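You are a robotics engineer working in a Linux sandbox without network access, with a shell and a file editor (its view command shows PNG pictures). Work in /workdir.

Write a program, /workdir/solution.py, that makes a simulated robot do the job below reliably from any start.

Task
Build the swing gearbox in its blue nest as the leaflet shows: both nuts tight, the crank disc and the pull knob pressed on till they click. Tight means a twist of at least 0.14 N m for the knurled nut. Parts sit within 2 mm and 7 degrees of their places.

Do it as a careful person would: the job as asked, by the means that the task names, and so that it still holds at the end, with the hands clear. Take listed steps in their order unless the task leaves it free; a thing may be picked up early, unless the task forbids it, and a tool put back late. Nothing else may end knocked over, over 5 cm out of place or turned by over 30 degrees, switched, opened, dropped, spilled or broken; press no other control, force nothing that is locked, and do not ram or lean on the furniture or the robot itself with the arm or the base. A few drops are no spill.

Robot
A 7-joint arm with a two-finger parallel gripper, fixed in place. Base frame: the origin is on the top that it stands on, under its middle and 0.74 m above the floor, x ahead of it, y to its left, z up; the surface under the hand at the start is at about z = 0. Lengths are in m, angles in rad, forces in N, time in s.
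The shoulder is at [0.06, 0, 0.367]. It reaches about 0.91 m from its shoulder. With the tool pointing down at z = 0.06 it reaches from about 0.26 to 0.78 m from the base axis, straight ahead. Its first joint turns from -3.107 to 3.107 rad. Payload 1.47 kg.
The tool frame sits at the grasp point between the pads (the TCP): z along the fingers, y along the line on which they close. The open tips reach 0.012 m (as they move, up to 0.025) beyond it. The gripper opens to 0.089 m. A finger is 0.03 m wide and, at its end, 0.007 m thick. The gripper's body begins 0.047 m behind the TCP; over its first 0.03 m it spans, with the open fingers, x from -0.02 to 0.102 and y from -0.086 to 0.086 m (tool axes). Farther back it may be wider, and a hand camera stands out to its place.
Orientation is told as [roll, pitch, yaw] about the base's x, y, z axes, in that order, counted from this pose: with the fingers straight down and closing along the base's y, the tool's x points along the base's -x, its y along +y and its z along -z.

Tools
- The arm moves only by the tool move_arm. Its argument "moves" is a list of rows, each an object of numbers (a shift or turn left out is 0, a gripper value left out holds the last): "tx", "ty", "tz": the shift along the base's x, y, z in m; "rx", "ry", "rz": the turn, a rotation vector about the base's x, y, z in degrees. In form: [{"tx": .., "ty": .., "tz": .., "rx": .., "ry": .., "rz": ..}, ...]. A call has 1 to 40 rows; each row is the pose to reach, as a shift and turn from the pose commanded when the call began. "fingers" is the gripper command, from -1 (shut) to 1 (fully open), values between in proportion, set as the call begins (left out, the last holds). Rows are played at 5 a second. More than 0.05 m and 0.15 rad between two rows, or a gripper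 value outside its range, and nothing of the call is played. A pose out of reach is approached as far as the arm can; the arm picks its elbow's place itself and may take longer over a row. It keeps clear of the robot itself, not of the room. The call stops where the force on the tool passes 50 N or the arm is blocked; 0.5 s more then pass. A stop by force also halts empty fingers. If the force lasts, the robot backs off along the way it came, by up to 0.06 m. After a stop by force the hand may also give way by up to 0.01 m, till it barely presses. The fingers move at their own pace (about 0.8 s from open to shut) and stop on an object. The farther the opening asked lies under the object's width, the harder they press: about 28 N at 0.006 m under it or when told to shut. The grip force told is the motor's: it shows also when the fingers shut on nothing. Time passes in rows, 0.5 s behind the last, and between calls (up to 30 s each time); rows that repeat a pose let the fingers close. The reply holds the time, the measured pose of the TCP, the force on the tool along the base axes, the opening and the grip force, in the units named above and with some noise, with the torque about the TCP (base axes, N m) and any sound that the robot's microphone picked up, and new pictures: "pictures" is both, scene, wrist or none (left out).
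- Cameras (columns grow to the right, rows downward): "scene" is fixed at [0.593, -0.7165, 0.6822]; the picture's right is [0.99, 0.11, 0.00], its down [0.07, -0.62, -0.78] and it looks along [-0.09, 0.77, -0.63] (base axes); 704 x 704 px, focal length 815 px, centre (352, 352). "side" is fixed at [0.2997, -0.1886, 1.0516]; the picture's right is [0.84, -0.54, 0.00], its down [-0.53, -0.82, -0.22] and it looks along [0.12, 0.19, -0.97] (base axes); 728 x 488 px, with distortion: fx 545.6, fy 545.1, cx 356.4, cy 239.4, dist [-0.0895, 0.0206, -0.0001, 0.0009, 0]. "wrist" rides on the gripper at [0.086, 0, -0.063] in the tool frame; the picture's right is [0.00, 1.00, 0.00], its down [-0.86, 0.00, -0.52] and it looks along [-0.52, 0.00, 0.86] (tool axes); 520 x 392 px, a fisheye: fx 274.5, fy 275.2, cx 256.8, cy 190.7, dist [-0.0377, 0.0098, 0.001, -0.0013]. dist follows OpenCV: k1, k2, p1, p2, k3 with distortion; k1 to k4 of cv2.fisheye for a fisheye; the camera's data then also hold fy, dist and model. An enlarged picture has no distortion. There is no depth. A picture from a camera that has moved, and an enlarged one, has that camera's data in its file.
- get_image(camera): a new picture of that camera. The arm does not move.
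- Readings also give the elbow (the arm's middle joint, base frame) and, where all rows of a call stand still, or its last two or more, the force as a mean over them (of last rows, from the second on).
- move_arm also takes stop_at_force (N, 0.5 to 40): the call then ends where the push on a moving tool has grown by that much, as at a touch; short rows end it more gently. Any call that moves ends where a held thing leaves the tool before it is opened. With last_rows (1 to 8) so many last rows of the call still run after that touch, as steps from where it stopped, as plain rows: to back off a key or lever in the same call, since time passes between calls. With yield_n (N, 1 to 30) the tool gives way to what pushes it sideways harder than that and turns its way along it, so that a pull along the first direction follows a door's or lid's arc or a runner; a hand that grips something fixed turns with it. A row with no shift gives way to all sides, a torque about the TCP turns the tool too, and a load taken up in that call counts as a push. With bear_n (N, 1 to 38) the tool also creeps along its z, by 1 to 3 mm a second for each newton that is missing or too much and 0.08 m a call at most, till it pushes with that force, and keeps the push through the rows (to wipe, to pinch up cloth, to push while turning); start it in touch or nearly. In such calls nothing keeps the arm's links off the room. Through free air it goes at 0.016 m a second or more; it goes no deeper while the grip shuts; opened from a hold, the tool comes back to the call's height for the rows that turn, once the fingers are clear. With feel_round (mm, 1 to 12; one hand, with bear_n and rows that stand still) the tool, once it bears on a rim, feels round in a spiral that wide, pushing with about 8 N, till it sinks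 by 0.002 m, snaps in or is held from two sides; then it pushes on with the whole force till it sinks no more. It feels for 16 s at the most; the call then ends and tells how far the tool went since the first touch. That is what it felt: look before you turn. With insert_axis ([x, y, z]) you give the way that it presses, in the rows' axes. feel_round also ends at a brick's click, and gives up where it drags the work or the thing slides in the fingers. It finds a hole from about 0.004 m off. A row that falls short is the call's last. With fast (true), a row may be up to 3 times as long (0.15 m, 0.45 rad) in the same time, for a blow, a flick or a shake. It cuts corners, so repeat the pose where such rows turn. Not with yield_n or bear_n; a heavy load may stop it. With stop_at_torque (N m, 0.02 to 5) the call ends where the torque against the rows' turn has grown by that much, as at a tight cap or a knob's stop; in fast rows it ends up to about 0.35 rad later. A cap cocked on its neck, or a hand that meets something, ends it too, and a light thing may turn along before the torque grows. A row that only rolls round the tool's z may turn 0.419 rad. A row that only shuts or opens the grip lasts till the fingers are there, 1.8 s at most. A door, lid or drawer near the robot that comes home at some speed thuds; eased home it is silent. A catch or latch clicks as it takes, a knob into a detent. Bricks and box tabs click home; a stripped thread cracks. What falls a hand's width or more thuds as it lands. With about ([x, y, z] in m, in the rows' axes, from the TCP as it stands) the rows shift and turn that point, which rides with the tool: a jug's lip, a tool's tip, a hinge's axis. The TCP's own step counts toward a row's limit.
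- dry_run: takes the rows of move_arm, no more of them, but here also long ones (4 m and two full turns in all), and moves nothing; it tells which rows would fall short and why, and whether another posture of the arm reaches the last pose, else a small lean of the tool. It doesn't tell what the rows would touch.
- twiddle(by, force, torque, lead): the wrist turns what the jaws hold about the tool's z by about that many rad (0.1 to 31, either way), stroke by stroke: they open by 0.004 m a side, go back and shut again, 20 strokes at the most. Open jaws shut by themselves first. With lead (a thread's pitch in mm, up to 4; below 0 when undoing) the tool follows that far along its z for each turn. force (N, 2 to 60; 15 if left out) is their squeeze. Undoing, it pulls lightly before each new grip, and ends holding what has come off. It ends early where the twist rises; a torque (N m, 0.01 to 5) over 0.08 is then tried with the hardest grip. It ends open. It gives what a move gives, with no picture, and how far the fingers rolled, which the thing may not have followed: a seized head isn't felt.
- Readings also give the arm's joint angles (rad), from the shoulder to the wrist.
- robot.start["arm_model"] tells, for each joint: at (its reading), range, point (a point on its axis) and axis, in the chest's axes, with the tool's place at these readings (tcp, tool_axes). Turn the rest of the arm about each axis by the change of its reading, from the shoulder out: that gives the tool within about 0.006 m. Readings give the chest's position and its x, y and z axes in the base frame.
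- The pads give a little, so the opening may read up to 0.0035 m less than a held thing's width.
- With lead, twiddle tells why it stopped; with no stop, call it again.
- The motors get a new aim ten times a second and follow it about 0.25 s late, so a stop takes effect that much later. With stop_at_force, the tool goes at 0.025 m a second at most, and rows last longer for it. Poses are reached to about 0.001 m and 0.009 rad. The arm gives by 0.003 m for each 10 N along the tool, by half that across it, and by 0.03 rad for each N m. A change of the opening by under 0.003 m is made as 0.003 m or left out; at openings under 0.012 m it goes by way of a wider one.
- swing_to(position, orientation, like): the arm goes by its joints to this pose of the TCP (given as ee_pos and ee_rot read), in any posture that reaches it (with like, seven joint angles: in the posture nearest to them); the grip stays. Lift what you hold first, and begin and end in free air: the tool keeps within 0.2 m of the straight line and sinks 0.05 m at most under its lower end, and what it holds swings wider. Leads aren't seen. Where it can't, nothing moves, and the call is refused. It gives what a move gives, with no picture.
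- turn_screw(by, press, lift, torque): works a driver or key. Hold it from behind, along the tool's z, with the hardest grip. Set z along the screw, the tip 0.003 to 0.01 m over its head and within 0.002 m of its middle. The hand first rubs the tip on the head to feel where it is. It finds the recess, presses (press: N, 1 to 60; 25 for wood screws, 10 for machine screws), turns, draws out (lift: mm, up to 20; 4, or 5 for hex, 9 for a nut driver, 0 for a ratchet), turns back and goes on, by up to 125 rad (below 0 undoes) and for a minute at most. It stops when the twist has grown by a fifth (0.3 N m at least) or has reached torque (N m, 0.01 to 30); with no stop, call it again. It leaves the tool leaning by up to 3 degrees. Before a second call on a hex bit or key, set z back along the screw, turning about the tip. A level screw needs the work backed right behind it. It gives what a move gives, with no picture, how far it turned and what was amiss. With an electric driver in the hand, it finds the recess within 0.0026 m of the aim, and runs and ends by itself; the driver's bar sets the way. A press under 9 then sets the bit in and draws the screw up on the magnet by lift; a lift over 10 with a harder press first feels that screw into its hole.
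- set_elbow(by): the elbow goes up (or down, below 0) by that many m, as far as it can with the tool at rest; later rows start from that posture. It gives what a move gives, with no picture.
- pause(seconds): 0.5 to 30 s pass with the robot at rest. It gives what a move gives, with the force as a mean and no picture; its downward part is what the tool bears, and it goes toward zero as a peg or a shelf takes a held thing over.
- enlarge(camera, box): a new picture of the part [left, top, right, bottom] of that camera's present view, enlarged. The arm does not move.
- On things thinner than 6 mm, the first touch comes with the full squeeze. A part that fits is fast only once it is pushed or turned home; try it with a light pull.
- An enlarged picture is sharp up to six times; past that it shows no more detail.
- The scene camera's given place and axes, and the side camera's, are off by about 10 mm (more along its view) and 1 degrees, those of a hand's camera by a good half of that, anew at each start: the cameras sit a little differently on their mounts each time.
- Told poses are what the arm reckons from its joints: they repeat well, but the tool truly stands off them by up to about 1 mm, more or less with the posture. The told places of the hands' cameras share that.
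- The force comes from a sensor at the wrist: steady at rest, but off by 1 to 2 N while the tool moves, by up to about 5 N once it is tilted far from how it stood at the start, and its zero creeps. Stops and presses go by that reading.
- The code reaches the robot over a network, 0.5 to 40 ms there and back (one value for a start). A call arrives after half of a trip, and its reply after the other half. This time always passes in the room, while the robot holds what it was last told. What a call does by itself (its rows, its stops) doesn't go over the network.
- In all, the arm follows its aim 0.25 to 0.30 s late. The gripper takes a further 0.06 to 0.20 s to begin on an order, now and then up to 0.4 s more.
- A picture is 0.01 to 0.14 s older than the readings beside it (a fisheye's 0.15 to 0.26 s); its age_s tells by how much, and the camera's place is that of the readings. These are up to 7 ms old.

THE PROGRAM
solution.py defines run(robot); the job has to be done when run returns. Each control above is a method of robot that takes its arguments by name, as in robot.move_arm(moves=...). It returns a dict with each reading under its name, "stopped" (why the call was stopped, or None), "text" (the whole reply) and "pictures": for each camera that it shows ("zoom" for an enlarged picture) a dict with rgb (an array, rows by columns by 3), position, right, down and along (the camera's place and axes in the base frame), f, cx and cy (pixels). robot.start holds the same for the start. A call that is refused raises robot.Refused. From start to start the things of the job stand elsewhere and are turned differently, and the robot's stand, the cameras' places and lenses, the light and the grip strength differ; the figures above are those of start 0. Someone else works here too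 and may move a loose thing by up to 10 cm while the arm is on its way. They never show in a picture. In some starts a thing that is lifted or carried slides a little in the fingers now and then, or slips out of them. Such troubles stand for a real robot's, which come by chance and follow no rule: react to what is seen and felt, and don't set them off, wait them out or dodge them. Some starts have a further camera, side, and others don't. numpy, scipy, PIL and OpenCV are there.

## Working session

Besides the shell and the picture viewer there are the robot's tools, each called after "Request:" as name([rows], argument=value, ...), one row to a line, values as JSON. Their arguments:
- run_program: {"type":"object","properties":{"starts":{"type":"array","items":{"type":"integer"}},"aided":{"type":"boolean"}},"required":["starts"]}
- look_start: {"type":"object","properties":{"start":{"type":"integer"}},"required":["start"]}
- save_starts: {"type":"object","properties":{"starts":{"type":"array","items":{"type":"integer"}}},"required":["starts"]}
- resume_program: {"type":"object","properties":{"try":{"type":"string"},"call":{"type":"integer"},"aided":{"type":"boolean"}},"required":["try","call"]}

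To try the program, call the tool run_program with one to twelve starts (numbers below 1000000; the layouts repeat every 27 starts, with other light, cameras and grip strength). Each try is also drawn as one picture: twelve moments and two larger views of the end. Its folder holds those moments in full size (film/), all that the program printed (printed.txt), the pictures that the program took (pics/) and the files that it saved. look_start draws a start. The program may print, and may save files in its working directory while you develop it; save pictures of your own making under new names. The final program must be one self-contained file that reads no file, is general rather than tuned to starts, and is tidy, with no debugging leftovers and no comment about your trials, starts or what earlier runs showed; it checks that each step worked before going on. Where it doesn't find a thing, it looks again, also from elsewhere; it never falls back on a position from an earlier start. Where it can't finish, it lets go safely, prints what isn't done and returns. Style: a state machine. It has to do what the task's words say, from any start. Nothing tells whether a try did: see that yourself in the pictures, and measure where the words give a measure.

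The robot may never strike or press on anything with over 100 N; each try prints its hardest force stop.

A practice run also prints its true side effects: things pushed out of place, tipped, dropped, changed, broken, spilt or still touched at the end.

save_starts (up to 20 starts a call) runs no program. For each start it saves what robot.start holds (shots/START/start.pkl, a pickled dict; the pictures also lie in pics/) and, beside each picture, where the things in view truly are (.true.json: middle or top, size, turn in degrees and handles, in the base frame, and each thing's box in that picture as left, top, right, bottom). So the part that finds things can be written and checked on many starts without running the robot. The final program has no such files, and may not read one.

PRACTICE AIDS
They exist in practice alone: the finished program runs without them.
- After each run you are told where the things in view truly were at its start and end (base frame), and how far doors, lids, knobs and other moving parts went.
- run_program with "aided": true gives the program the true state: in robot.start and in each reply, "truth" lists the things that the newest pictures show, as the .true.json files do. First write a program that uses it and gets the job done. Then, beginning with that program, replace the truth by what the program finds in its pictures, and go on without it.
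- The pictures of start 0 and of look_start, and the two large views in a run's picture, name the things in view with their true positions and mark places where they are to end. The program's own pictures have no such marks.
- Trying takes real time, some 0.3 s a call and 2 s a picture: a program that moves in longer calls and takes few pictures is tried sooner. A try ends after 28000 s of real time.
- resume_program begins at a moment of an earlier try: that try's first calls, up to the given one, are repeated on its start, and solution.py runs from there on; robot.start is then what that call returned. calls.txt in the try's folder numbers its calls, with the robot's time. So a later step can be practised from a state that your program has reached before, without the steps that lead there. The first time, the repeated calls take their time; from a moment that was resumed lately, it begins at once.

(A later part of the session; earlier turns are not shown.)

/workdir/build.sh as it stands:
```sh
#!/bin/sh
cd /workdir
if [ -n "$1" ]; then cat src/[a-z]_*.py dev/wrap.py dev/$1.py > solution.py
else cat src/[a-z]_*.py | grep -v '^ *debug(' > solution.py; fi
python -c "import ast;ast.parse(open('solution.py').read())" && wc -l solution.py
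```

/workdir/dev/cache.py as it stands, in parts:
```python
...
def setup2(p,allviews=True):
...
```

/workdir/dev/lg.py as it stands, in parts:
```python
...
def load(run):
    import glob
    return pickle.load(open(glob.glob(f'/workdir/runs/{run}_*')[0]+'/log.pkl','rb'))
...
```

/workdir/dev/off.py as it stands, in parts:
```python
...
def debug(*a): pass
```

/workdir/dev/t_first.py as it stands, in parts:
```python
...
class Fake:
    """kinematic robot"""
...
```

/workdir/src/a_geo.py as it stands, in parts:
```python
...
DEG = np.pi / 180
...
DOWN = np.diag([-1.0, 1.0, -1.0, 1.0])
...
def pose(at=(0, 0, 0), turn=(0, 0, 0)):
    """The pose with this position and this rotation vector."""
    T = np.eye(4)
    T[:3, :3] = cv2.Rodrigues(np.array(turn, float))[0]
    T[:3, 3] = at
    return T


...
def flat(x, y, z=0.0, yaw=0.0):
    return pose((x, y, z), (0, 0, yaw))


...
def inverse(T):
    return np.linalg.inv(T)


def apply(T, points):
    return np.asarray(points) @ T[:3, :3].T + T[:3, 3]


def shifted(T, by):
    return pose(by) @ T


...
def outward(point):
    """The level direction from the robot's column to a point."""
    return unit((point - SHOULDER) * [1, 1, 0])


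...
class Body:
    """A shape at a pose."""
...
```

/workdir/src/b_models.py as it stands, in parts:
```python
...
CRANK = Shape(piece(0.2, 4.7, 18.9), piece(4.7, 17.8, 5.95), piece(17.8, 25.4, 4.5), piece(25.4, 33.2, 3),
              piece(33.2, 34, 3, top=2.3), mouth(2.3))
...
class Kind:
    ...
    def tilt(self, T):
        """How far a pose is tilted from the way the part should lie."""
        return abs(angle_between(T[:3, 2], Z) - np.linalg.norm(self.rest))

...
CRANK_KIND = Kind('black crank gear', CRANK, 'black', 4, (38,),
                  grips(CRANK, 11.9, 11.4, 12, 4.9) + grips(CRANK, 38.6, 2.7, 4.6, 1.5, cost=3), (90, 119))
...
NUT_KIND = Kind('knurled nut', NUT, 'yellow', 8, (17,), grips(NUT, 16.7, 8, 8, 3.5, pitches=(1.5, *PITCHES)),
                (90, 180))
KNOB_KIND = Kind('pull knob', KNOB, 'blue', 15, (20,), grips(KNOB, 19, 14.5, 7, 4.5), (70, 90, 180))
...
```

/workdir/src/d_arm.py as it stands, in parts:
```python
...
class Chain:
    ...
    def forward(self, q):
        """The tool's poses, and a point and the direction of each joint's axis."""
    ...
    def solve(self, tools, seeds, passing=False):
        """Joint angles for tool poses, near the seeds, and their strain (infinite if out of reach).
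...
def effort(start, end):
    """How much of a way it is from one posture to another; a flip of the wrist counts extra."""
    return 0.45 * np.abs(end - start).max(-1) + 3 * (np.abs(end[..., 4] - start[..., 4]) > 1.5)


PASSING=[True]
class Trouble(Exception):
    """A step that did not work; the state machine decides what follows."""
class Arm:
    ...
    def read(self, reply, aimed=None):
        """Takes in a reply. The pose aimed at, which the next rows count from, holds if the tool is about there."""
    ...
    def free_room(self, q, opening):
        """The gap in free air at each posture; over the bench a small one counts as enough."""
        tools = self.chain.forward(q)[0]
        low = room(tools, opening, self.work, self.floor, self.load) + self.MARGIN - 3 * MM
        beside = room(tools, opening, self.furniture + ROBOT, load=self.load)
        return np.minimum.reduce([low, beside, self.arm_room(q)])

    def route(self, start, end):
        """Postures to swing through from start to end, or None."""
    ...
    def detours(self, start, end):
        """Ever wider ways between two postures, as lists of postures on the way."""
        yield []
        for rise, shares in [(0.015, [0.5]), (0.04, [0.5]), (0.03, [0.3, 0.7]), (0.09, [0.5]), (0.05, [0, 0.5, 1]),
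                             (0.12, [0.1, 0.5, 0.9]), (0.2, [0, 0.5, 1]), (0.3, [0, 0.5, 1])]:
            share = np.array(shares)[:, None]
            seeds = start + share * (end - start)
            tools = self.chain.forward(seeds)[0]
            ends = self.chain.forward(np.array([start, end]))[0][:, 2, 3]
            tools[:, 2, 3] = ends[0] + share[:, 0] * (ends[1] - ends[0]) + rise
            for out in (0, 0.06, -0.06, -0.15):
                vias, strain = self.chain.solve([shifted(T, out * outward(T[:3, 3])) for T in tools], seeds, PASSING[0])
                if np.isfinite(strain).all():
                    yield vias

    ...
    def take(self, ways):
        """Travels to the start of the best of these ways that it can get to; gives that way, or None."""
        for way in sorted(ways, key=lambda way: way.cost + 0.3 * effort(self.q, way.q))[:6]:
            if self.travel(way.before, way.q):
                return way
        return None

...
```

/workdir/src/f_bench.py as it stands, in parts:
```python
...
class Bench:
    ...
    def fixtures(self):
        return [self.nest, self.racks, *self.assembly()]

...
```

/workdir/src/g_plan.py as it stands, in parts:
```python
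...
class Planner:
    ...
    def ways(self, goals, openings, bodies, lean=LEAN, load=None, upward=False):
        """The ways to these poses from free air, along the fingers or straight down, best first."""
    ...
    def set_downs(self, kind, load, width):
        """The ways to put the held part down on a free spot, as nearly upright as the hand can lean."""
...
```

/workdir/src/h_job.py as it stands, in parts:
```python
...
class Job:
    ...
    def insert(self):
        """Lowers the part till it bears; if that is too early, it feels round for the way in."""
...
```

```bash
cd /workdir && python - <<'E'
import sys; sys.path.insert(0,'dev'); from sub import sub
sub('d_arm.py',[
('''            for out in (0, 0.06, -0.06, -0.15):
                vias, strain = self.chain.solve([shifted(T, out * outward(T[:3, 3])) for T in tools], seeds, PASSING[0])''','''            for out, passing in itertools.product((0, 0.06, -0.06, -0.15), (False, True)):
                vias, strain = self.chain.solve([shifted(T, out * outward(T[:3, 3])) for T in tools], seeds, passing)'''),
('PASSING=[True]\n','')])
E
grep -v '^  #' runs/018_start0/debug.txt | head -60 | cut -c1-220; cat runs/018_start*/printed.txt | cut -c1-200 | grep -v '^ '
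```

```text
STATE start
STATE survey
survey 0.61 [ 0.443  0.03  -0.   ] -38.647275649216944 [-0.373 -0.212 -0.15 ] [ 3.524  1.884 -5.147]
STATE begin_step
STEP black crank gear
STATE find
identify black crank gear [[0.66, 0.99], [0.67, 0.99]] 2 0.66 0.99 [0.134 0.305 0.017] 0
STATE approach
grip 0.0119 45 3.08 14.44 [ 0.807  0.656  0.231  2.04   0.22   1.178 -2.805]
identify black crank gear [[0.6, 0.92], [0.62, 0.91]] 2 0.6 0.92 [0.135 0.306 0.019] 0
STATE grasp
STATE carry
TROUBLE stopped on the way: the held thing left the tool; the commanded pose is now the measured one
STATE recover
STATE find
STATE look_round
STATE find
identify black crank gear [[0.17, 0.74], [0.24, 0.61], [0.15, 0.33]] 41 0.64 0.95 [0.355 0.074 0.011] 119
STATE approach
grip 0.0386 75 5.8 22.14 [-0.706  0.727 -0.023  2.829 -1.325 -0.813 -0.777]
identify black crank gear [[0.19, 0.43], [0.26, 0.39], [0.17, 0.29]] 41 0.61 0.78 [0.355 0.073 0.011] 119
STATE grasp
STATE carry
STATE set_down
held [(np.float64(0.65), array([-1. , -0.1,  1.1]), array([ 0. ,  0.6, -0.4])), (np.float64(0.65), array([-1.2, -0.1,  1.3]), array([ 0. ,  0.6, -0.4]))]
TROUBLE there is no free spot for the black crank gear
STATE recover
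STATE set_down
held [(np.float64(0.66), array([0.1, 0.2, 0.5]), array([-0.,  0., -0.])), (np.float64(0.66), array([0. , 0.2, 0.5]), array([-0.,  0., -0.]))]
TROUBLE there is no free spot for the black crank gear
STATE recover
STATE carry
STATE set_down
held [(np.float64(0.67), array([-0.,  0.,  0.]), array([-0. ,  0.1,  0.1])), (np.float64(0.67), array([-0.,  0.,  0.]), array([-0. ,  0.1,  0. ]))]
TROUBLE there is no free spot for the black crank gear
STATE recover
STATE carry
STATE set_down
held [(np.float64(0.66), array([ 0.1, -0. , -0. ]), array([-0.,  0., -0.])), (np.float64(0.66), array([ 0.1, -0. , -0. ]), array([ 0.,  0., -0.]))]
TROUBLE there is no free spot for the black crank gear
STATE recover
STATE set_down
held [(np.float64(0.66), array([-0.1,  0. , -0. ]), array([-0.,  0.,  0.])), (np.float64(0.66), array([-0.1,  0. ,  0. ]), array([-0.,  0.,  0.]))]
TROUBLE there is no free spot for the black crank gear
STATE give_up
STATE begin_step
STEP yellow idler gear
STATE find
identify yellow idler gear [[0.68, 1.0], [0.7, 1.0]] 2 0.68 1.0 [0.558 0.048 0.011] 0
STATE approach
grip 0.012 45 3.27 14.53 [ 0.187  0.756 -0.02   2.636  0.111 -1.032  0.059]
identify yellow idler gear [[0.7, 0.92], [0.71, 0.91]] 2 0.7 0.92 [0.557 0.048 0.012] 0
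STATE grasp
STATE carry
DROP yellow idler gear True 85 [ 0.362 -0.136  0.07 ]
TROUBLE dropped
STATE recover
STATE find
STATE look_round
STATE find
carry: stopped on the way: the held thing left the tool; the commanded pose is now the measured one
set_down: there is no free spot for the black crank gear
set_down: there is no free spot for the black crank gear
set_down: there is no free spot for the black crank gear
set_down: there is no free spot for the black crank gear
set_down: there is no free spot for the black crank gear
RESULT GAVE UP black crank gear ['0/0p45', '119/119p75']
carry: dropped
RESULT yellow idler gear ['0/0p45', 'drop', '0/1p0'] held 0 0 troubles 1
carry: dropped
RESULT white gear ['0/0p45', 'drop', '0/0p0'] held 1 1 troubles 1
carry: dropped
RESULT knurled nut ['0/0p45', 'drop', '90/94p60', '90/89p45', '90/90p45', '0/0p0'] held 1 0 troubles 4
carry: dropped
RESULT pull knob ['0/0p45', 'drop', '180/179p135', '90/90p45', '0/0p0'] held 0 0 troubles 3
carry: dropped
RESULT crank disc ['0/0p45', 'drop', '0/0p0'] held 0 0 troubles 1
The gearbox is built.
carry: dropped
RESULT black crank gear ['0/0p45', 'drop', '0/0p0'] held 0 1 troubles 1
carry: dropped
RESULT yellow idler gear ['0/1p45', 'drop', '0/0p0'] held 2 0 troubles 1
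carry: dropped
RESULT white gear ['0/0p45', 'drop', '61/62p22'] held 2 2 troubles 1
carry: dropped
RESULT knurled nut ['0/0p45', 'drop', '0/0p0'] held 0 0 troubles 1
carry: dropped
RESULT pull knob ['0/0p45', 'drop', 'None/179p135', '90/91p45', '0/0p0'] held 1 0 troubles 3
carry: dropped
RESULT crank disc ['0/0p45', 'drop', '90/90p45', '0/0p0'] held 0 0 troubles 2
The gearbox is built.
carry: dropped
RESULT black crank gear ['0/0p45', 'drop', '0/0p0'] held 0 1 troubles 1
carry: dropped
RESULT yellow idler gear ['0/1p45', 'drop', '0/0p0'] held 0 0 troubles 1
carry: dropped
RESULT white gear ['0/0p45', 'drop', '122/123p90', '61/62p22', '0/0p0'] held 1 1 troubles 3
carry: dropped
RESULT knurled nut ['0/0p45', 'drop', '0/0p0'] held 0 1 troubles 1
carry: dropped
RESULT pull knob ['0/0p45', 'drop', '90/90p45', '0/0p0'] held 0 0 troubles 2
carry: dropped
RESULT crank disc ['0/0p45', 'drop', '0/0p0'] held 0 0 troubles 1
The gearbox is built.
carry: dropped
RESULT black crank gear ['12/12p45', 'drop', '0/0p0'] held 0 1 troubles 1
carry: dropped
RESULT yellow idler gear ['0/1p45', 'drop', '0/0p0'] held 0 0 troubles 1
aim: stopped on the way: the held thing left the tool; the commanded pose is now the measured one
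RESULT yellow idler gear ['0/1p45', 'drop', '0/0p0', '142/143p105', '0/0p0'] held 0 0 troubles 3
carry: dropped
RESULT white gear ['0/0p45', 'drop', '0/0p0'] held 1 1 troubles 1
carry: dropped
RESULT knurled nut ['0/0p45', 'drop', '50/0p0'] held 52 0 troubles 1
carry: dropped
RESULT pull knob ['0/0p45', 'drop', 'None/179p135', '90/92p60', '0/0p0'] held 0 0 troubles 3
carry: dropped
RESULT crank disc ['0/0p45', 'drop', '0/0p0'] held 0 0 troubles 1
The gearbox is built.
carry: dropped
RESULT black crank gear ['0/0p45', 'drop', '0/0p0'] held 0 1 troubles 1
carry: dropped
RESULT yellow idler gear ['0/0p45', 'drop', '0/0p0'] held 1 0 troubles 1
carry: dropped
RESULT white gear ['0/0p45', 'drop', '61/62p22'] held 1 0 troubles 1
carry: dropped
RESULT knurled nut ['0/0p45', 'drop', '0/0p0'] held 0 1 troubles 1
approach: the pull knob is no longer where it was
carry: dropped
RESULT pull knob ['70/70p32', 'drop', 'None/179p135', '90/90p45', '68/68p22'] held 2 2 troubles 4
carry: dropped
RESULT crank disc ['0/0p45', 'drop', '0/0p0'] held 0 0 troubles 1
The gearbox is built.
carry: dropped
RESULT black crank gear ['0/0p45', 'drop', '0/0p0'] held 0 0 troubles 1
carry: dropped
RESULT yellow idler gear ['0/1p45', 'drop', '0/0p0'] held 0 0 troubles 1
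carry: dropped
RESULT white gear ['0/0p45', 'drop', '0/0p0'] held 1 0 troubles 1
carry: dropped
RESULT knurled nut ['0/0p45', 'drop', 'None/0p0'] held None 1 troubles 1
carry: dropped
RESULT pull knob ['None/0p45', 'drop', 'None/179p135', 'None/179p135', 'None/91p60', 'None/0p0'] held None 0 troubles 4
carry: dropped
RESULT crank disc ['None/0p45', 'drop', 'None/158p135', 'None/84p45', 'None/0p0'] held None 0 troubles 3
The gearbox is built.
survey: there is no way to a good view
Traceback (most recent call last):
AttributeError: 'Dropper' object has no attribute 'all'
Traceback (most recent call last):
AttributeError: 'NoneType' object has no attribute 'nest'
carry: dropped
RESULT black crank gear ['0/0p45', 'drop', '0/0p0'] held 0 0 troubles 1
carry: dropped
RESULT yellow idler gear ['0/0p45', 'drop', '0/0p0'] held 0 1 troubles 1
carry: dropped
RESULT white gear ['0/0p45', 'drop', '0/0p0'] held 1 1 troubles 1
carry: dropped
RESULT knurled nut ['0/0p45', 'drop', '0/0p0'] held 1 0 troubles 1
carry: dropped
RESULT pull knob ['0/0p45', 'drop', 'None/180p135', '90/90p45', '0/0p8'] held 0 0 troubles 3
carry: dropped
RESULT crank disc ['0/0p45', 'drop', '157/158p120', '84/85p45', '0/0p0'] held 0 0 troubles 3
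The gearbox is built.
```

```bash
cd /workdir && grep -A14 'grip 0.0386 75' runs/018_start0/debug.txt | cut -c1-220; grep -A30 'grip 0.0386 75' runs/018_start0/debug.txt | tail -16| cut -c1-250; cat > dev/t_sd.py <<'E'
from dev.cache import *
from dev.t_first import Fake
j,V=setup2(R('017_start0')); arm=j.arm
for g in [g for g in CRANK_KIND.grips if g.width>0.03 and abs(g.pitch-75*DEG)<0.01 and abs(g.cost-5.8)<0.01]:
    arm.q=np.array([-0.706,0.727,-0.023,2.829,-1.325,-0.813,-0.777]); arm.tool=arm.aimed=arm.chain.forward(arm.q[None])[0][0]; arm.opening=g.width
    arm.load=Body(CRANK,inverse(g.tool)); arm.robot=Fake(j.L[0][2])
    W=j.planner.set_downs(CRANK_KIND,arm.load,g.width); print(round(CRANK_KIND.tilt(arm.tool@arm.load.pose)/DEG),len(W),arm.free_room(arm.q[None],g.width))
    for w in sorted(W, key=lambda way: way.cost + 0.3 * effort(arm.q, way.q))[:6]: print(round(w.cost,1),w.q,w.goal[:3,3],arm.route(arm.q,w.q) is not None)
E
python -m dev.t_sd
```

```text
grip 0.0386 75 5.8 22.14 [-0.706  0.727 -0.023  2.829 -1.325 -0.813 -0.777]
  #41 enlarge
identify black crank gear [[0.19, 0.43], [0.26, 0.39], [0.17, 0.29]] 41 0.61 0.78 [0.355 0.073 0.011] 119
STATE grasp
  #42 move_1  t62.4 w87 c16 p[0.3349, 0.0507, 0.0756] r[ 0.19  0.76 -1.86] F[-0.1, 0.1, 0.3] o0.048 g0.0   
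  #43 move_10 {'stop_at_force': 3.5} t64.9 w89 c16 p[0.3537, 0.08, 0.0412] r[ 0.19  0.76 -1.86] F[0.0, 0.3, 0.4] o0.048 g0.0   
  #44 move_1 {'fingers': -0.312} t66.1 w91 c16 p[0.3536, 0.0801, 0.0411] r[ 0.19  0.76 -1.86] F[-0.1, 0.1, 0.4] o0.0365 g23.5 {'mean force': [-0.12, 0.29, 0.41]}  
  #45 move_4 {'stop_at_force': 12} t68.4 w94 c16 p[0.3529, 0.0794, 0.0855] r[ 0.19  0.76 -1.86] F[-0.2, 0.2, 0.0] o0.0365 g23.2   
STATE carry
STATE set_down
  #47 enlarge
held [(np.float64(0.65), array([-1. , -0.1,  1.1]), array([ 0. ,  0.6, -0.4])), (np.float64(0.65), array([-1.2, -0.1,  1.3]), array([ 0. ,  0.6, -0.4]))]
TROUBLE there is no free spot for the black crank gear
STATE recover
  #48 move_1 {'stop_at_force': 12} t71.0 w99 c17 p[0.3532, 0.0798, 0.0872] r[ 0.19  0.76 -1.86] F[0.0, 0.0, 0.0] o0.0365 g23.7   
STATE set_down
  #50 enlarge
held [(np.float64(0.66), array([0.1, 0.2, 0.5]), array([-0.,  0., -0.])), (np.float64(0.66), array([0. , 0.2, 0.5]), array([-0.,  0., -0.]))]
TROUBLE there is no free spot for the black crank gear
STATE recover
STATE carry
STATE set_down
  #51 enlarge
held [(np.float64(0.67), array([-0.,  0.,  0.]), array([-0. ,  0.1,  0.1])), (np.float64(0.67), array([-0.,  0.,  0.]), array([-0. ,  0.1,  0. ]))]
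TROUBLE there is no free spot for the black crank gear
STATE recover
STATE carry
STATE set_down
  #52 enlarge
held [(np.float64(0.66), array([ 0.1, -0. , -0. ]), array([-0.,  0., -0.])), (np.float64(0.66), array([ 0.1, -0. , -0. ]), array([ 0.,  0., -0.]))]
TROUBLE there is no free spot for the black crank gear
119 77 [0.02]
2.3 [-0.39  0.67 -0.01  1.93 -0.03  1.33 -0.03] [ 0.38 -0.14  0.04] False
2.3 [-0.4   0.72 -0.01  1.84 -0.04  1.37 -0.04] [ 0.39 -0.15  0.04] False
2.3 [-0.55  0.66  0.03  1.95  0.11  1.31  0.11] [ 0.37 -0.15  0.04] False
2.3 [-0.52  0.67  0.04  1.93  0.14  1.31  0.13] [ 0.39 -0.13  0.04] False
2.3 [-0.55  0.71  0.03  1.86  0.11  1.35  0.11] [ 0.39 -0.16  0.04] True
2.6 [-0.3   0.2   0.    2.85 -2.7   0.7  -0.06] [ 0.37 -0.14  0.04] True
119 66 [0.01]
2.3 [-0.39  0.71 -0.01  1.86 -0.03  1.36 -0.03] [ 0.39 -0.15  0.04] True
2.3 [-0.55  0.7   0.03  1.88  0.11  1.35  0.11] [ 0.39 -0.16  0.04] True
2.3 [-0.4   0.76 -0.01  1.76 -0.03  1.41 -0.04] [ 0.41 -0.16  0.04] True
2.3 [-0.52  0.71  0.04  1.86  0.13  1.35  0.14] [ 0.4  -0.14  0.04] True
2.3 [-0.56  0.75  0.03  1.78  0.1   1.39  0.11] [ 0.4  -0.17  0.04] True
2.3 [-0.03  0.65 -0.08  1.98 -0.29  1.25 -0.27] [ 0.4  -0.11  0.04] True
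32 74 [0.02]
2.6 [-0.71  0.98  0.01  1.8  -2.62 -1.08  0.27] [ 0.36 -0.08  0.03] True
2.6 [-0.94  0.89  0.08  2.05 -2.46 -0.89  0.26] [ 0.35 -0.08  0.03] True
2.6 [-0.52  1.07 -0.04  1.58 -2.74 -1.24  0.21] [ 0.37 -0.08  0.03] True
2.6 [-1.19  0.9   0.11  2.01 -2.4  -0.88  0.32] [ 0.35 -0.16  0.03] True
2.6 [-1.16  0.93  0.11  1.92 -2.41 -0.91  0.37] [ 0.36 -0.18  0.03] True
2.5 [-0.88  0.79  0.43  1.86 -0.12  1.33 -2.81] [ 0.4  -0.14  0.03] True
32 137 [0.01]
2.3 [-0.88  0.69  0.26  1.95  0.14  1.25 -2.81] [ 0.39 -0.16  0.04] False
2.4 [-0.91  0.65  0.29  2.03  0.14  1.21 -2.81] [ 0.37 -0.15  0.04] False
2.4 [-0.76  0.61  0.39  2.14  0.03  1.17 -2.81] [ 0.36 -0.06  0.04] False
2.6 [-0.7   0.93  0.02  1.86 -2.6  -1.06  0.27] [ 0.36 -0.07  0.04] True
2.6 [-0.94  1.01  0.04  1.69 -2.55 -1.11  0.39] [ 0.37 -0.16  0.04] True
2.6 [-0.96  0.96  0.04  1.79 -2.55 -1.07  0.35] [ 0.36 -0.15  0.04] True
```

```bash
cd /workdir && cat > dev/t_route.py <<'E'
from dev.cache import *
from dev.t_first import Fake
rnd=np.random.default_rng(0); tot=fail=0; t=time.time(); why={}
for run in ('017_start0','017_start5','017_start22'):
    j,V=setup2(R(run)); arm=j.arm; arm.opening=0.03; b=j.bench
    spots=b.grid[::10,::10].reshape(-1,3); n=apply(inverse(b.nest.pose),spots); spots=spots[(np.abs(n[:,0])<0.35)&(n[:,1]>-0.28)&(n[:,1]<0.1)]
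    Q=[]
    while len(Q)<60:
        s=spots[rnd.integers(len(spots))]; a=rnd.uniform(0,6.28); lean=rnd.choice([0,0,20,45])*DEG
        T=pose(s+0.03*Z,np.array([np.cos(a),np.sin(a),0])*lean)@flat(0,0,0,rnd.uniform(0,6.28))@DOWN
        W=[w for w in j.planner.ways([T],(0.03,),b.fixtures()) if w.cost<6]
        if W: Q.append(W[rnd.integers(len(W))].q)
    for a,c in zip(Q,Q[1:]):
        tot+=1; r=arm.route(a,c); k=None if r is None else len(r); why[k]=why.get(k,0)+1
        if r is None: print(a,c)
print(tot,why,time.time()-t)
E
OMP_NUM_THREADS=1 python -m dev.t_route
```

```text
[-0.36  1.02  0.26  1.27  2.85 -0.88 -0.7 ] [-0.36  0.43 -0.24  2.37 -2.85 -0.36 -0.39]
[-1.22  1.02  0.55  1.5   2.86 -1.    0.78] [-0.43  0.31 -0.23  2.6  -2.85 -0.25  1.37]
[ 0.88  0.36 -0.23  2.51 -2.85 -0.29 -1.03] [-0.59  1.21  0.27  0.91  2.85 -1.05 -1.05]
[-0.59  1.21  0.27  0.91  2.85 -1.05 -1.05] [-0.39  0.65 -0.25  1.97 -2.85 -0.55  1.04]
[-0.18  0.64 -0.25  1.98 -2.85 -0.55  0.54] [-0.82  0.8   0.65  2.    2.86 -0.71  1.09]
[-0.82  0.8   0.65  2.    2.86 -0.71  1.09] [-0.03  0.99 -0.26  1.33 -2.85 -0.85  2.6 ]
[-0.2   1.35 -0.27  0.65 -2.85 -1.17  2.19] [-0.54  0.52  0.59  2.34  2.45 -0.45 -2.81]
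[-0.09  1.02 -0.26  1.27 -2.85 -0.88  2.72] [-0.67  0.39  0.23  2.45  2.85 -0.32 -1.08]
[ 0.74  0.31 -0.23  2.6  -2.85 -0.25 -1.11] [-1.05  0.64  0.25  1.99  2.85 -0.54 -2.27]
[-0.49  0.4  -0.24  2.44 -2.85 -0.33 -2.41] [-1.08  0.85  0.25  1.6   2.85 -0.73  0.74]
[-0.51  0.92  0.26  1.46  2.85 -0.79 -0.68] [-0.57  0.31 -0.2   2.59 -2.89 -0.25 -2.83]
[-0.06  0.53  0.28  2.41  2.85 -0.59  0.16] [-0.33  1.09 -0.26  1.15 -2.85 -0.94 -1.48]
[-0.33  1.09 -0.26  1.15 -2.85 -0.94 -1.48] [-1.02  0.68  0.21  1.9   2.9  -0.58  2.85]
[-0.36  0.72  0.25  1.84  2.85 -0.61 -2.09] [-0.01  0.55 -0.24  2.16 -2.85 -0.46  0.03]
[-1.09  0.74  0.25  1.81  2.85 -0.63 -1.32] [-0.34  0.65 -0.25  1.96 -2.85 -0.56 -1.34]
[-0.34  0.65 -0.25  1.96 -2.85 -0.56 -1.34] [-1.3   0.28  0.23  2.65  2.85 -0.22 -2.3 ]
[ 0.97  0.87 -0.25  1.56 -2.85 -0.75  1.47] [ 0.51  1.25  0.27  0.84  2.85 -1.08  0.83]
177 {2: 69, 1: 57, 4: 18, None: 17, 3: 16} 16.736937046051025
```

```bash
cd /workdir && python - <<'E'
import sys; sys.path.insert(0,'dev'); from sub import sub
sub('d_arm.py',[
('''(0.2, [0, 0.5, 1]), (0.3, [0, 0.5, 1])]:''','''(0.2, [0, 0.5, 1]), (0.12, np.linspace(0, 1, 7)),
                             (0.3, np.linspace(0, 1, 7))]:'''),
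('''0.3 * effort(self.q, way.q))[:6]:''','''0.3 * effort(self.q, way.q))[:20]:''')])
E
OMP_NUM_THREADS=1 python -m dev.t_route;  python -m dev.t_sd | grep -c False
```

```text
[ 0.88  0.36 -0.23  2.51 -2.85 -0.29 -1.03] [-0.59  1.21  0.27  0.91  2.85 -1.05 -1.05]
[ 0.74  0.31 -0.23  2.6  -2.85 -0.25 -1.11] [-1.05  0.64  0.25  1.99  2.85 -0.54 -2.27]
[-0.06  0.53  0.28  2.41  2.85 -0.59  0.16] [-0.33  1.09 -0.26  1.15 -2.85 -0.94 -1.48]
[-0.36  0.72  0.25  1.84  2.85 -0.61 -2.09] [-0.01  0.55 -0.24  2.16 -2.85 -0.46  0.03]
[-0.34  0.65 -0.25  1.96 -2.85 -0.56 -1.34] [-1.3   0.28  0.23  2.65  2.85 -0.22 -2.3 ]
177 {2: 69, 1: 57, 4: 18, 8: 12, 3: 16, None: 5} 18.161691427230835
4
```

```bash
cd /workdir && sed -i 's/                (90, 180))/                (49, 90, 180))/' src/b_models.py && grep -n "49, 90" src/b_models.py; python - <<'E'
import glob,re,pickle,numpy as np
for p in sorted(glob.glob('runs/01[2358]_*/debug.txt')):
    st=step=None; L=open(p).read().split('\n'); n=0; nest=None; tg=None
    for i,l in enumerate(L):
        if l.startswith('STATE'): st=l[6:]
        if l.startswith('STEP'): step=l[5:]
        if l.startswith('survey '): nest=np.array([float(x) for x in l.split('[')[1].split(']')[0].split()])
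        m=re.search(r' t([\d.]+) .*? p\[(.*?)\]',l)
        if m and st=='grasp': tg=(float(m[1]),np.array(eval(m[2])))
        if l.startswith('STATE carry'): n+=1
        if l.startswith('  #') and 'left the tool' in l: 
            P=np.array(eval(m[2])); print(p.split('/')[1],step,st,l.split()[1],'dt',round(float(m[1])-tg[0],1),'from pick',round(np.linalg.norm(P-tg[1]),3),'to nest',None if nest is None else np.round(np.linalg.norm((P-nest)[:2]),3),'z',P[2])
        if 'TROUBLE' in l and 'slipped' in l: print(p.split('/')[1],step,st,l)
    print('   ',p.split('/')[1],'carries',n)
E
```

```text
184:                (49, 90, 180))
    012_start0 carries 8
    012_start1 carries 8
    012_start3 carries 9
    013_start56 carries 10
013_start58 pull knob press move_1 dt 12.9 from pick 0.182 to nest 0.026 z 0.0919
    013_start58 carries 9
    013_start61 carries 12
013_start62 yellow idler gear carry swing dt 1.2 from pick 0.08 to nest 0.118 z 0.0871
013_start62 knurled nut set_down move_8 dt 16.6 from pick 0.017 to nest 0.16 z 0.0586
    013_start62 carries 18
    013_start64 carries 0
013_start67 knurled nut grasp move_4 dt 0.0 from pick 0.0 to nest 0.22 z 0.0665
013_start67 knurled nut carry TROUBLE the knurled nut slipped out of the fingers
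    013_start67 carries 14
013_start68 steel worm insert move_8 dt 7.1 from pick 0.122 to nest 0.046 z 0.0641
013_start68 steel worm insert TROUBLE the steel worm slipped out of the fingers
    013_start68 carries 1
    013_start69 carries 15
013_start70 pull knob press move_1 dt 16.9 from pick 0.165 to nest 0.025 z 0.0917
    013_start70 carries 9
013_start73 pull knob press move_1 dt 19.0 from pick 0.119 to nest 0.026 z 0.0922
    013_start73 carries 10
    013_start75 carries 16
013_start79 black crank gear carry swing dt 1.4 from pick 0.114 to nest 0.093 z 0.0964
013_start79 pull knob press move_1 dt 13.0 from pick 0.087 to nest 0.025 z 0.0905
    013_start79 carries 10
015_start58 crank disc press move_1 dt 32.4 from pick 0.255 to nest 0.026 z 0.0764
    015_start58 carries 9
    015_start61 carries 10
015_start62 cover carry swing dt 1.6 from pick 0.148 to nest 0.189 z 0.0875
    015_start62 carries 9
015_start64 crank disc press move_1 dt 28.2 from pick 0.154 to nest 0.019 z 0.0807
    015_start64 carries 9
015_start67 cover grasp move_4 dt 0.0 from pick 0.0 to nest 0.346 z 0.0761
015_start67 cover carry TROUBLE the cover slipped out of the fingers
015_start67 crank disc finish move_2 dt 31.9 from pick 0.152 to nest 0.032 z 0.0837
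    015_start67 carries 13
015_start68 steel worm carry swing dt 1.4 from pick 0.047 to nest 0.109 z 0.084
015_start68 steel worm carry swing dt 1.4 from pick 0.046 to nest 0.085 z 0.086
015_start68 steel worm set_down swing dt 2.6 from pick 0.03 to nest 0.13 z 0.0723
015_start68 crank disc press move_1 dt 27.0 from pick 0.371 to nest 0.026 z 0.083
    015_start68 carries 12
    015_start69 carries 9
015_start75 yellow idler gear carry swing dt 1.7 from pick 0.188 to nest 0.192 z 0.0893
    015_start75 carries 10
018_start0 black crank gear carry swing dt 2.4 from pick 0.297 to nest 0.123 z 0.0996
    018_start0 carries 19
    018_start1 carries 15
    018_start12 carries 15
018_start14 yellow idler gear aim swing dt 4.9 from pick 0.315 to nest 0.051 z 0.1016
    018_start14 carries 16
    018_start22 carries 14
    018_start26 carries 17
    018_start4 carries 0
    018_start5 carries 16
```

```bash
cd /workdir && ./build.sh r3
```

```text
1854 solution.py
```

Request:
run_program(starts=[89,4,94,100,87,92,101,98], aided=true)

```text
start 89: the program ran to its end; ended at 1059 s after 453 calls; force stops 0; side effects: none; picture: runs/019_start89/film.png
truly, at the start (base frame, m): crank gear middle [0.345, -0.054, 0.017], turned 98.0 degrees; idler gear middle [0.271, -0.323, 0.01], turned -135.0 degrees; worm gear middle [0.39, 0.102, 0.018], turned -179.0 degrees; steel worm middle [0.21, -0.316, 0.004], turned -152.0 degrees; gearbox cover middle [0.305, -0.45, 0.014], turned -170.0 degrees; knurled nut middle [0.053, -0.285, 0.006], turned -108.0 degrees; knurled nut middle [0.173, -0.469, 0.006], turned 171.0 degrees; crank disc middle [0.285, -0.066, 0.009], turned 39.0 degrees; pull knob middle [0.037, -0.333, 0.01], turned 142.0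 degrees; gearbox leaflet middle [0.49, -0.147, 0.133], turned -94.0 degrees; gearbox plate middle [0.204, -0.142, 0.028], turned -94.0 degrees
truly, at the end (base frame, m): crank gear middle [0.202, -0.168, 0.031], turned 87.0 degrees; idler gear middle [0.204, -0.142, 0.024], turned -142.0 degrees; worm gear middle [0.206, -0.117, 0.032], turned -129.0 degrees; steel worm middle [0.207, -0.097, 0.028], turned 85.0 degrees; gearbox cover middle [0.204, -0.142, 0.027], turned -94.0 degrees; knurled nut middle [0.219, -0.191, 0.045], turned -64.0 degrees; knurled nut middle [0.183, -0.132, 0.045], turned 129.0 degrees; crank disc middle [0.202, -0.168, 0.049], turned -94.0 degrees; pull knob middle [0.206, -0.117, 0.052], turned 152.0 degrees; gearbox plate middle [0.204, -0.142, 0.028], turned -95.0 degrees; gearbox leaflet middle [0.49, -0.147, 0.133], turned -94.0 degrees
aim: the knurled nut lies askew in the fingers
aim: the knurled nut lies askew in the fingers
carry: stopped on the way: the held thing left the tool; the commanded pose is now the measured one
The gearbox is built.
calls 454 clock 1059.1 wall 1544 cpu 82

start 4: the program ran to its end; ended at 651 s after 290 calls; force stops 0; side effects: none; picture: runs/019_start4/film.png
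truly, at the start (base frame, m): crank gear middle [0.762, 0.296, 0.017], turned -32.0 degrees; idler gear middle [0.685, 0.196, 0.01], turned -163.0 degrees; worm gear middle [0.665, 0.381, 0.018], turned 69.0 degrees; steel worm middle [0.636, 0.142, 0.004], turned -37.0 degrees; gearbox cover middle [0.482, 0.026, 0.014], turned -65.0 degrees; knurled nut middle [0.229, 0.244, 0.006], turned 155.0 degrees; knurled nut middle [0.268, -0.076, 0.006], turned -94.0 degrees; crank disc middle [0.325, 0.006, 0.009], turned 91.0 degrees; pull knob middle [0.415, 0.331, 0.01], turned 96.0 degrees; gearbox leaflet middle [0.72, -0.003, 0.133], turned -130.0 degrees; gearbox plate middle [0.536, 0.191, 0.028], turned -128.0 degrees
truly, at the end (base frame, m): crank gear middle [0.519, 0.171, 0.031], turned -64.0 degrees; idler gear middle [0.536, 0.191, 0.024], turned -112.0 degrees; worm gear middle [0.552, 0.212, 0.032], turned 79.0 degrees; steel worm middle [0.563, 0.226, 0.028], turned -129.0 degrees; gearbox cover middle [0.536, 0.191, 0.027], turned -128.0 degrees; knurled nut middle [0.525, 0.212, 0.045], turned 112.0 degrees; knurled nut middle [0.522, 0.143, 0.045], turned -21.0 degrees; crank disc middle [0.519, 0.171, 0.049], turned -148.0 degrees; pull knob middle [0.552, 0.212, 0.052], turned 85.0 degrees; gearbox plate middle [0.536, 0.191, 0.028], turned -128.0 degrees; gearbox leaflet middle [0.72, -0.003, 0.133], turned -130.0 degrees
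The gearbox is built.
calls 291 clock 650.8 wall 1012 cpu 28

start 94: the program ran to its end; ended at 670 s after 310 calls; force stops 0; side effects: none; picture: runs/019_start94/film.png
truly, at the start (base frame, m): crank gear middle [0.895, -0.032, 0.017], turned -18.0 degrees; idler gear middle [0.755, -0.036, 0.01], turned 125.0 degrees; worm gear middle [0.637, 0.046, 0.018], turned -88.0 degrees; steel worm middle [0.629, 0.203, 0.004], turned 59.0 degrees; gearbox cover middle [0.428, 0.08, 0.014], turned -115.0 degrees; knurled nut middle [0.66, 0.268, 0.006], turned 163.0 degrees; knurled nut middle [0.58, 0.27, 0.006], turned -4.0 degrees; crank disc middle [0.74, 0.235, 0.009], turned -3.0 degrees; pull knob middle [0.592, 0.07, 0.01], turned 12.0 degrees; fan blade middle [-0.06, 0.332, 0.029], turned -93.0 degrees
truly, at the end (base frame, m): crank gear middle [0.747, 0.08, 0.031], turned -26.0 degrees; idler gear middle [0.773, 0.079, 0.024], turned 94.0 degrees; worm gear middle [0.799, 0.078, 0.032], turned -29.0 degrees; steel worm middle [0.818, 0.077, 0.028], turned -2.0 degrees; gearbox cover middle [0.773, 0.079, 0.027], turned 178.0 degrees; knurled nut middle [0.783, 0.1, 0.045], turned -175.0 degrees; knurled nut middle [0.725, 0.062, 0.045], turned -38.0 degrees; crank disc middle [0.747, 0.08, 0.049], turned -176.0 degrees; pull knob middle [0.799, 0.078, 0.052], turned 41.0 degrees; gearbox plate middle [0.773, 0.079, 0.028], turned 177.0 degrees; gearbox leaflet middle [0.76, -0.199, 0.133], turned 177.0 degrees
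The gearbox is built.
calls 311 clock 670.1 wall 1029 cpu 50

start 100: the program ran to its end; ended at 717 s after 336 calls; force stops 0; side effects: none; picture: runs/019_start100/film.png
truly, at the start (base frame, m): crank gear middle [0.578, 0.544, 0.017], turned -159.0 degrees; idler gear middle [0.768, 0.386, 0.01], turned 160.0 degrees; worm gear middle [0.576, 0.255, 0.018], turned -150.0 degrees; steel worm middle [0.517, 0.238, 0.004], turned 49.0 degrees; gearbox cover middle [0.361, 0.12, 0.014], turned 130.0 degrees; knurled nut middle [0.456, 0.198, 0.006], turned 7.0 degrees; knurled nut middle [0.171, 0.21, 0.006], turned 135.0 degrees; crank disc middle [0.256, 0.155, 0.009], turned 34.0 degrees; pull knob middle [0.337, 0.305, 0.01], turned -28.0 degrees; gearbox leaflet middle [0.648, 0.102, 0.133], turned -131.0 degrees; gearbox plate middle [0.439, 0.286, 0.028], turned -131.0 degrees
truly, at the end (base frame, m): crank gear middle [0.422, 0.267, 0.031], turned -139.0 degrees; idler gear middle [0.439, 0.286, 0.024], turned -159.0 degrees; worm gear middle [0.456, 0.306, 0.032], turned 166.0 degrees; steel worm middle [0.468, 0.32, 0.028], turned 49.0 degrees; gearbox cover middle [0.439, 0.286, 0.027], turned -131.0 degrees; knurled nut middle [0.422, 0.238, 0.045], turned 10.0 degrees; knurled nut middle [0.429, 0.307, 0.045], turned 164.0 degrees; crank disc middle [0.422, 0.267, 0.049], turned -133.0 degrees; pull knob middle [0.456, 0.306, 0.052], turned -10.0 degrees; gearbox plate middle [0.439, 0.286, 0.028], turned -131.0 degrees; gearbox leaflet middle [0.648, 0.102, 0.133], turned -131.0 degrees
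carry: stopped on the way: the held thing left the tool; the commanded pose is now the measured one
The gearbox is built.
calls 337 clock 716.9 wall 1089 cpu 70

start 87: the program ran to its end; ended at 1041 s after 409 calls; force stops 0; side effects: none; picture: runs/019_start87/film.png
truly, at the start (base frame, m): crank gear middle [0.242, 0.227, 0.017], turned -63.0 degrees; idler gear middle [0.132, 0.343, 0.01], turned 117.0 degrees; worm gear middle [0.221, 0.41, 0.018], turned -154.0 degrees; steel worm middle [0.369, -0.094, 0.004], turned 94.0 degrees; gearbox cover middle [0.43, -0.154, 0.014], turned 158.0 degrees; knurled nut middle [0.498, -0.094, 0.006], turned 132.0 degrees; knurled nut middle [0.318, -0.248, 0.006], turned -164.0 degrees; crank disc middle [0.399, -0.354, 0.009], turned 64.0 degrees; pull knob middle [0.391, -0.014, 0.01], turned -12.0 degrees; gearbox leaflet middle [0.476, 0.211, 0.133], turned -46.0 degrees; gearbox plate middle [0.267, 0.026, 0.028], turned -46.0 degrees
truly, at the end (base frame, m): crank gear middle [0.285, 0.007, 0.031], turned -104.0 degrees; idler gear middle [0.268, 0.026, 0.024], turned 91.0 degrees; worm gear middle [0.25, 0.045, 0.032], turned -175.0 degrees; steel worm middle [0.236, 0.058, 0.028], turned -47.0 degrees; gearbox cover middle [0.268, 0.026, 0.027], turned -46.0 degrees; knurled nut middle [0.246, 0.018, 0.045], turned 122.0 degrees; knurled nut middle [0.314, 0.005, 0.045], turned -96.0 degrees; crank disc middle [0.285, 0.007, 0.049], turned -49.0 degrees; pull knob middle [0.25, 0.045, 0.052], turned 146.0 degrees; gearbox plate middle [0.268, 0.026, 0.028], turned -46.0 degrees; gearbox leaflet middle [0.476, 0.211, 0.133], turned -46.0 degrees
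approach: the pull knob is no longer where it was
carry: the pull knob slipped out of the fingers
The gearbox is built.
calls 410 clock 1041.5 wall 1508 cpu 97

start 92: the program ran to its end; ended at 836 s after 493 calls; force stops 0; side effects: none; picture: runs/019_start92/film.png
truly, at the start (base frame, m): crank gear middle [0.356, -0.019, 0.017], turned 80.0 degrees; idler gear middle [0.323, -0.244, 0.01], turned 59.0 degrees; worm gear middle [0.232, 0.167, 0.018], turned 168.0 degrees; steel worm middle [0.15, -0.177, 0.004], turned 110.0 degrees; gearbox cover middle [0.274, -0.516, 0.014], turned -125.0 degrees; knurled nut middle [0.21, -0.412, 0.006], turned 138.0 degrees; knurled nut middle [0.031, -0.229, 0.006], turned 3.0 degrees; crank disc middle [0.138, -0.291, 0.009], turned -65.0 degrees; pull knob middle [0.082, -0.388, 0.01], turned -46.0 degrees; gearbox leaflet middle [0.488, -0.153, 0.133], turned -96.0 degrees; gearbox plate middle [0.219, -0.164, 0.028], turned -97.0 degrees
truly, at the end (base frame, m): crank gear middle [0.216, -0.19, 0.031], turned -2.0 degrees; idler gear middle [0.219, -0.165, 0.024], turned -11.0 degrees; worm gear middle [0.222, -0.139, 0.032], turned 129.0 degrees; steel worm middle [0.224, -0.12, 0.028], turned 83.0 degrees; gearbox cover middle [0.219, -0.165, 0.027], turned -97.0 degrees; knurled nut middle [0.232, -0.214, 0.045], turned 144.0 degrees; knurled nut middle [0.199, -0.153, 0.045], turned 13.0 degrees; crank disc middle [0.216, -0.19, 0.049], turned -99.0 degrees; pull knob middle [0.222, -0.139, 0.052], turned -26.0 degrees; gearbox plate middle [0.219, -0.165, 0.028], turned -97.0 degrees; gearbox leaflet middle [0.488, -0.153, 0.133], turned -96.0 degrees
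grasp: the fingers did not close on the steel worm
grasp: the fingers did not close on the steel worm
grasp: the fingers did not close on the steel worm
grasp: the fingers did not close on the steel worm
grasp: the fingers did not close on the steel worm
grasp: the fingers did not close on the steel worm
insert: the steel worm slipped out of the fingers
The gearbox is built.
calls 494 clock 836.5 wall 1199 cpu 51

start 101: the program ran to its end; ended at 632 s after 282 calls; force stops 0; side effects: none; picture: runs/019_start101/film.png
truly, at the start (base frame, m): crank gear middle [0.504, -0.375, 0.017], turned -11.0 degrees; idler gear middle [0.745, -0.401, 0.01], turned 83.0 degrees; worm gear middle [0.774, -0.271, 0.018], turned -6.0 degrees; steel worm middle [0.239, -0.288, 0.004], turned -165.0 degrees; gearbox cover middle [0.335, -0.375, 0.014], turned 152.0 degrees; knurled nut middle [0.289, -0.189, 0.006], turned -113.0 degrees; knurled nut middle [0.208, -0.167, 0.006], turned -86.0 degrees; crank disc middle [0.192, -0.39, 0.009], turned 4.0 degrees; pull knob middle [0.146, -0.288, 0.01], turned -24.0 degrees; gearbox plate middle [0.418, -0.283, 0.028], turned 176.0 degrees; gearbox leaflet middle [0.342, -0.563, 0.133], turned 175.0 degrees
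truly, at the end (base frame, m): crank gear middle [0.392, -0.281, 0.031], turned -5.0 degrees; idler gear middle [0.418, -0.283, 0.024], turned 17.0 degrees; worm gear middle [0.444, -0.285, 0.032], turned -40.0 degrees; steel worm middle [0.463, -0.286, 0.028], turned 177.0 degrees; gearbox cover middle [0.418, -0.283, 0.027], turned 176.0 degrees; knurled nut middle [0.428, -0.262, 0.045], turned -117.0 degrees; knurled nut middle [0.37, -0.299, 0.045], turned -86.0 degrees; crank disc middle [0.392, -0.281, 0.049], turned -180.0 degrees; pull knob middle [0.444, -0.285, 0.052], turned -35.0 degrees; gearbox plate middle [0.418, -0.283, 0.028], turned 176.0 degrees; gearbox leaflet middle [0.342, -0.563, 0.133], turned 175.0 degrees
The gearbox is built.
calls 283 clock 631.6 wall 956 cpu 31

start 98: the program ran to its end; ended at 670 s after 286 calls; force stops 0; side effects: none; picture: runs/019_start98/film.png
truly, at the start (base frame, m): crank gear middle [0.168, 0.782, 0.017], turned 25.0 degrees; idler gear middle [0.421, 0.536, 0.01], turned 180.0 degrees; worm gear middle [0.171, 0.389, 0.018], turned -167.0 degrees; steel worm middle [0.431, 0.632, 0.004], turned 60.0 degrees; gearbox cover middle [0.297, 0.093, 0.014], turned -158.0 degrees; knurled nut middle [0.394, 0.188, 0.006], turned -131.0 degrees; knurled nut middle [0.342, 0.301, 0.006], turned 113.0 degrees; crank disc middle [0.408, 0.36, 0.009], turned 145.0 degrees; pull knob middle [0.436, 0.269, 0.01], turned 18.0 degrees; gearbox plate middle [0.296, 0.454, 0.028], turned -89.0 degrees; gearbox leaflet middle [0.581, 0.476, 0.133], turned -90.0 degrees
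truly, at the end (base frame, m): crank gear middle [0.296, 0.428, 0.031], turned -123.0 degrees; idler gear middle [0.296, 0.454, 0.024], turned -131.0 degrees; worm gear middle [0.296, 0.48, 0.032], turned 142.0 degrees; steel worm middle [0.295, 0.499, 0.028], turned 91.0 degrees; gearbox cover middle [0.296, 0.454, 0.027], turned -89.0 degrees; knurled nut middle [0.274, 0.463, 0.045], turned -102.0 degrees; knurled nut middle [0.315, 0.407, 0.045], turned 167.0 degrees; crank disc middle [0.296, 0.428, 0.049], turned -94.0 degrees; pull knob middle [0.296, 0.48, 0.052], turned 104.0 degrees; gearbox plate middle [0.296, 0.454, 0.028], turned -89.0 degrees; gearbox leaflet middle [0.581, 0.476, 0.133], turned -90.0 degrees
The gearbox is built.
calls 287 clock 670.1 wall 1061 cpu 33
```

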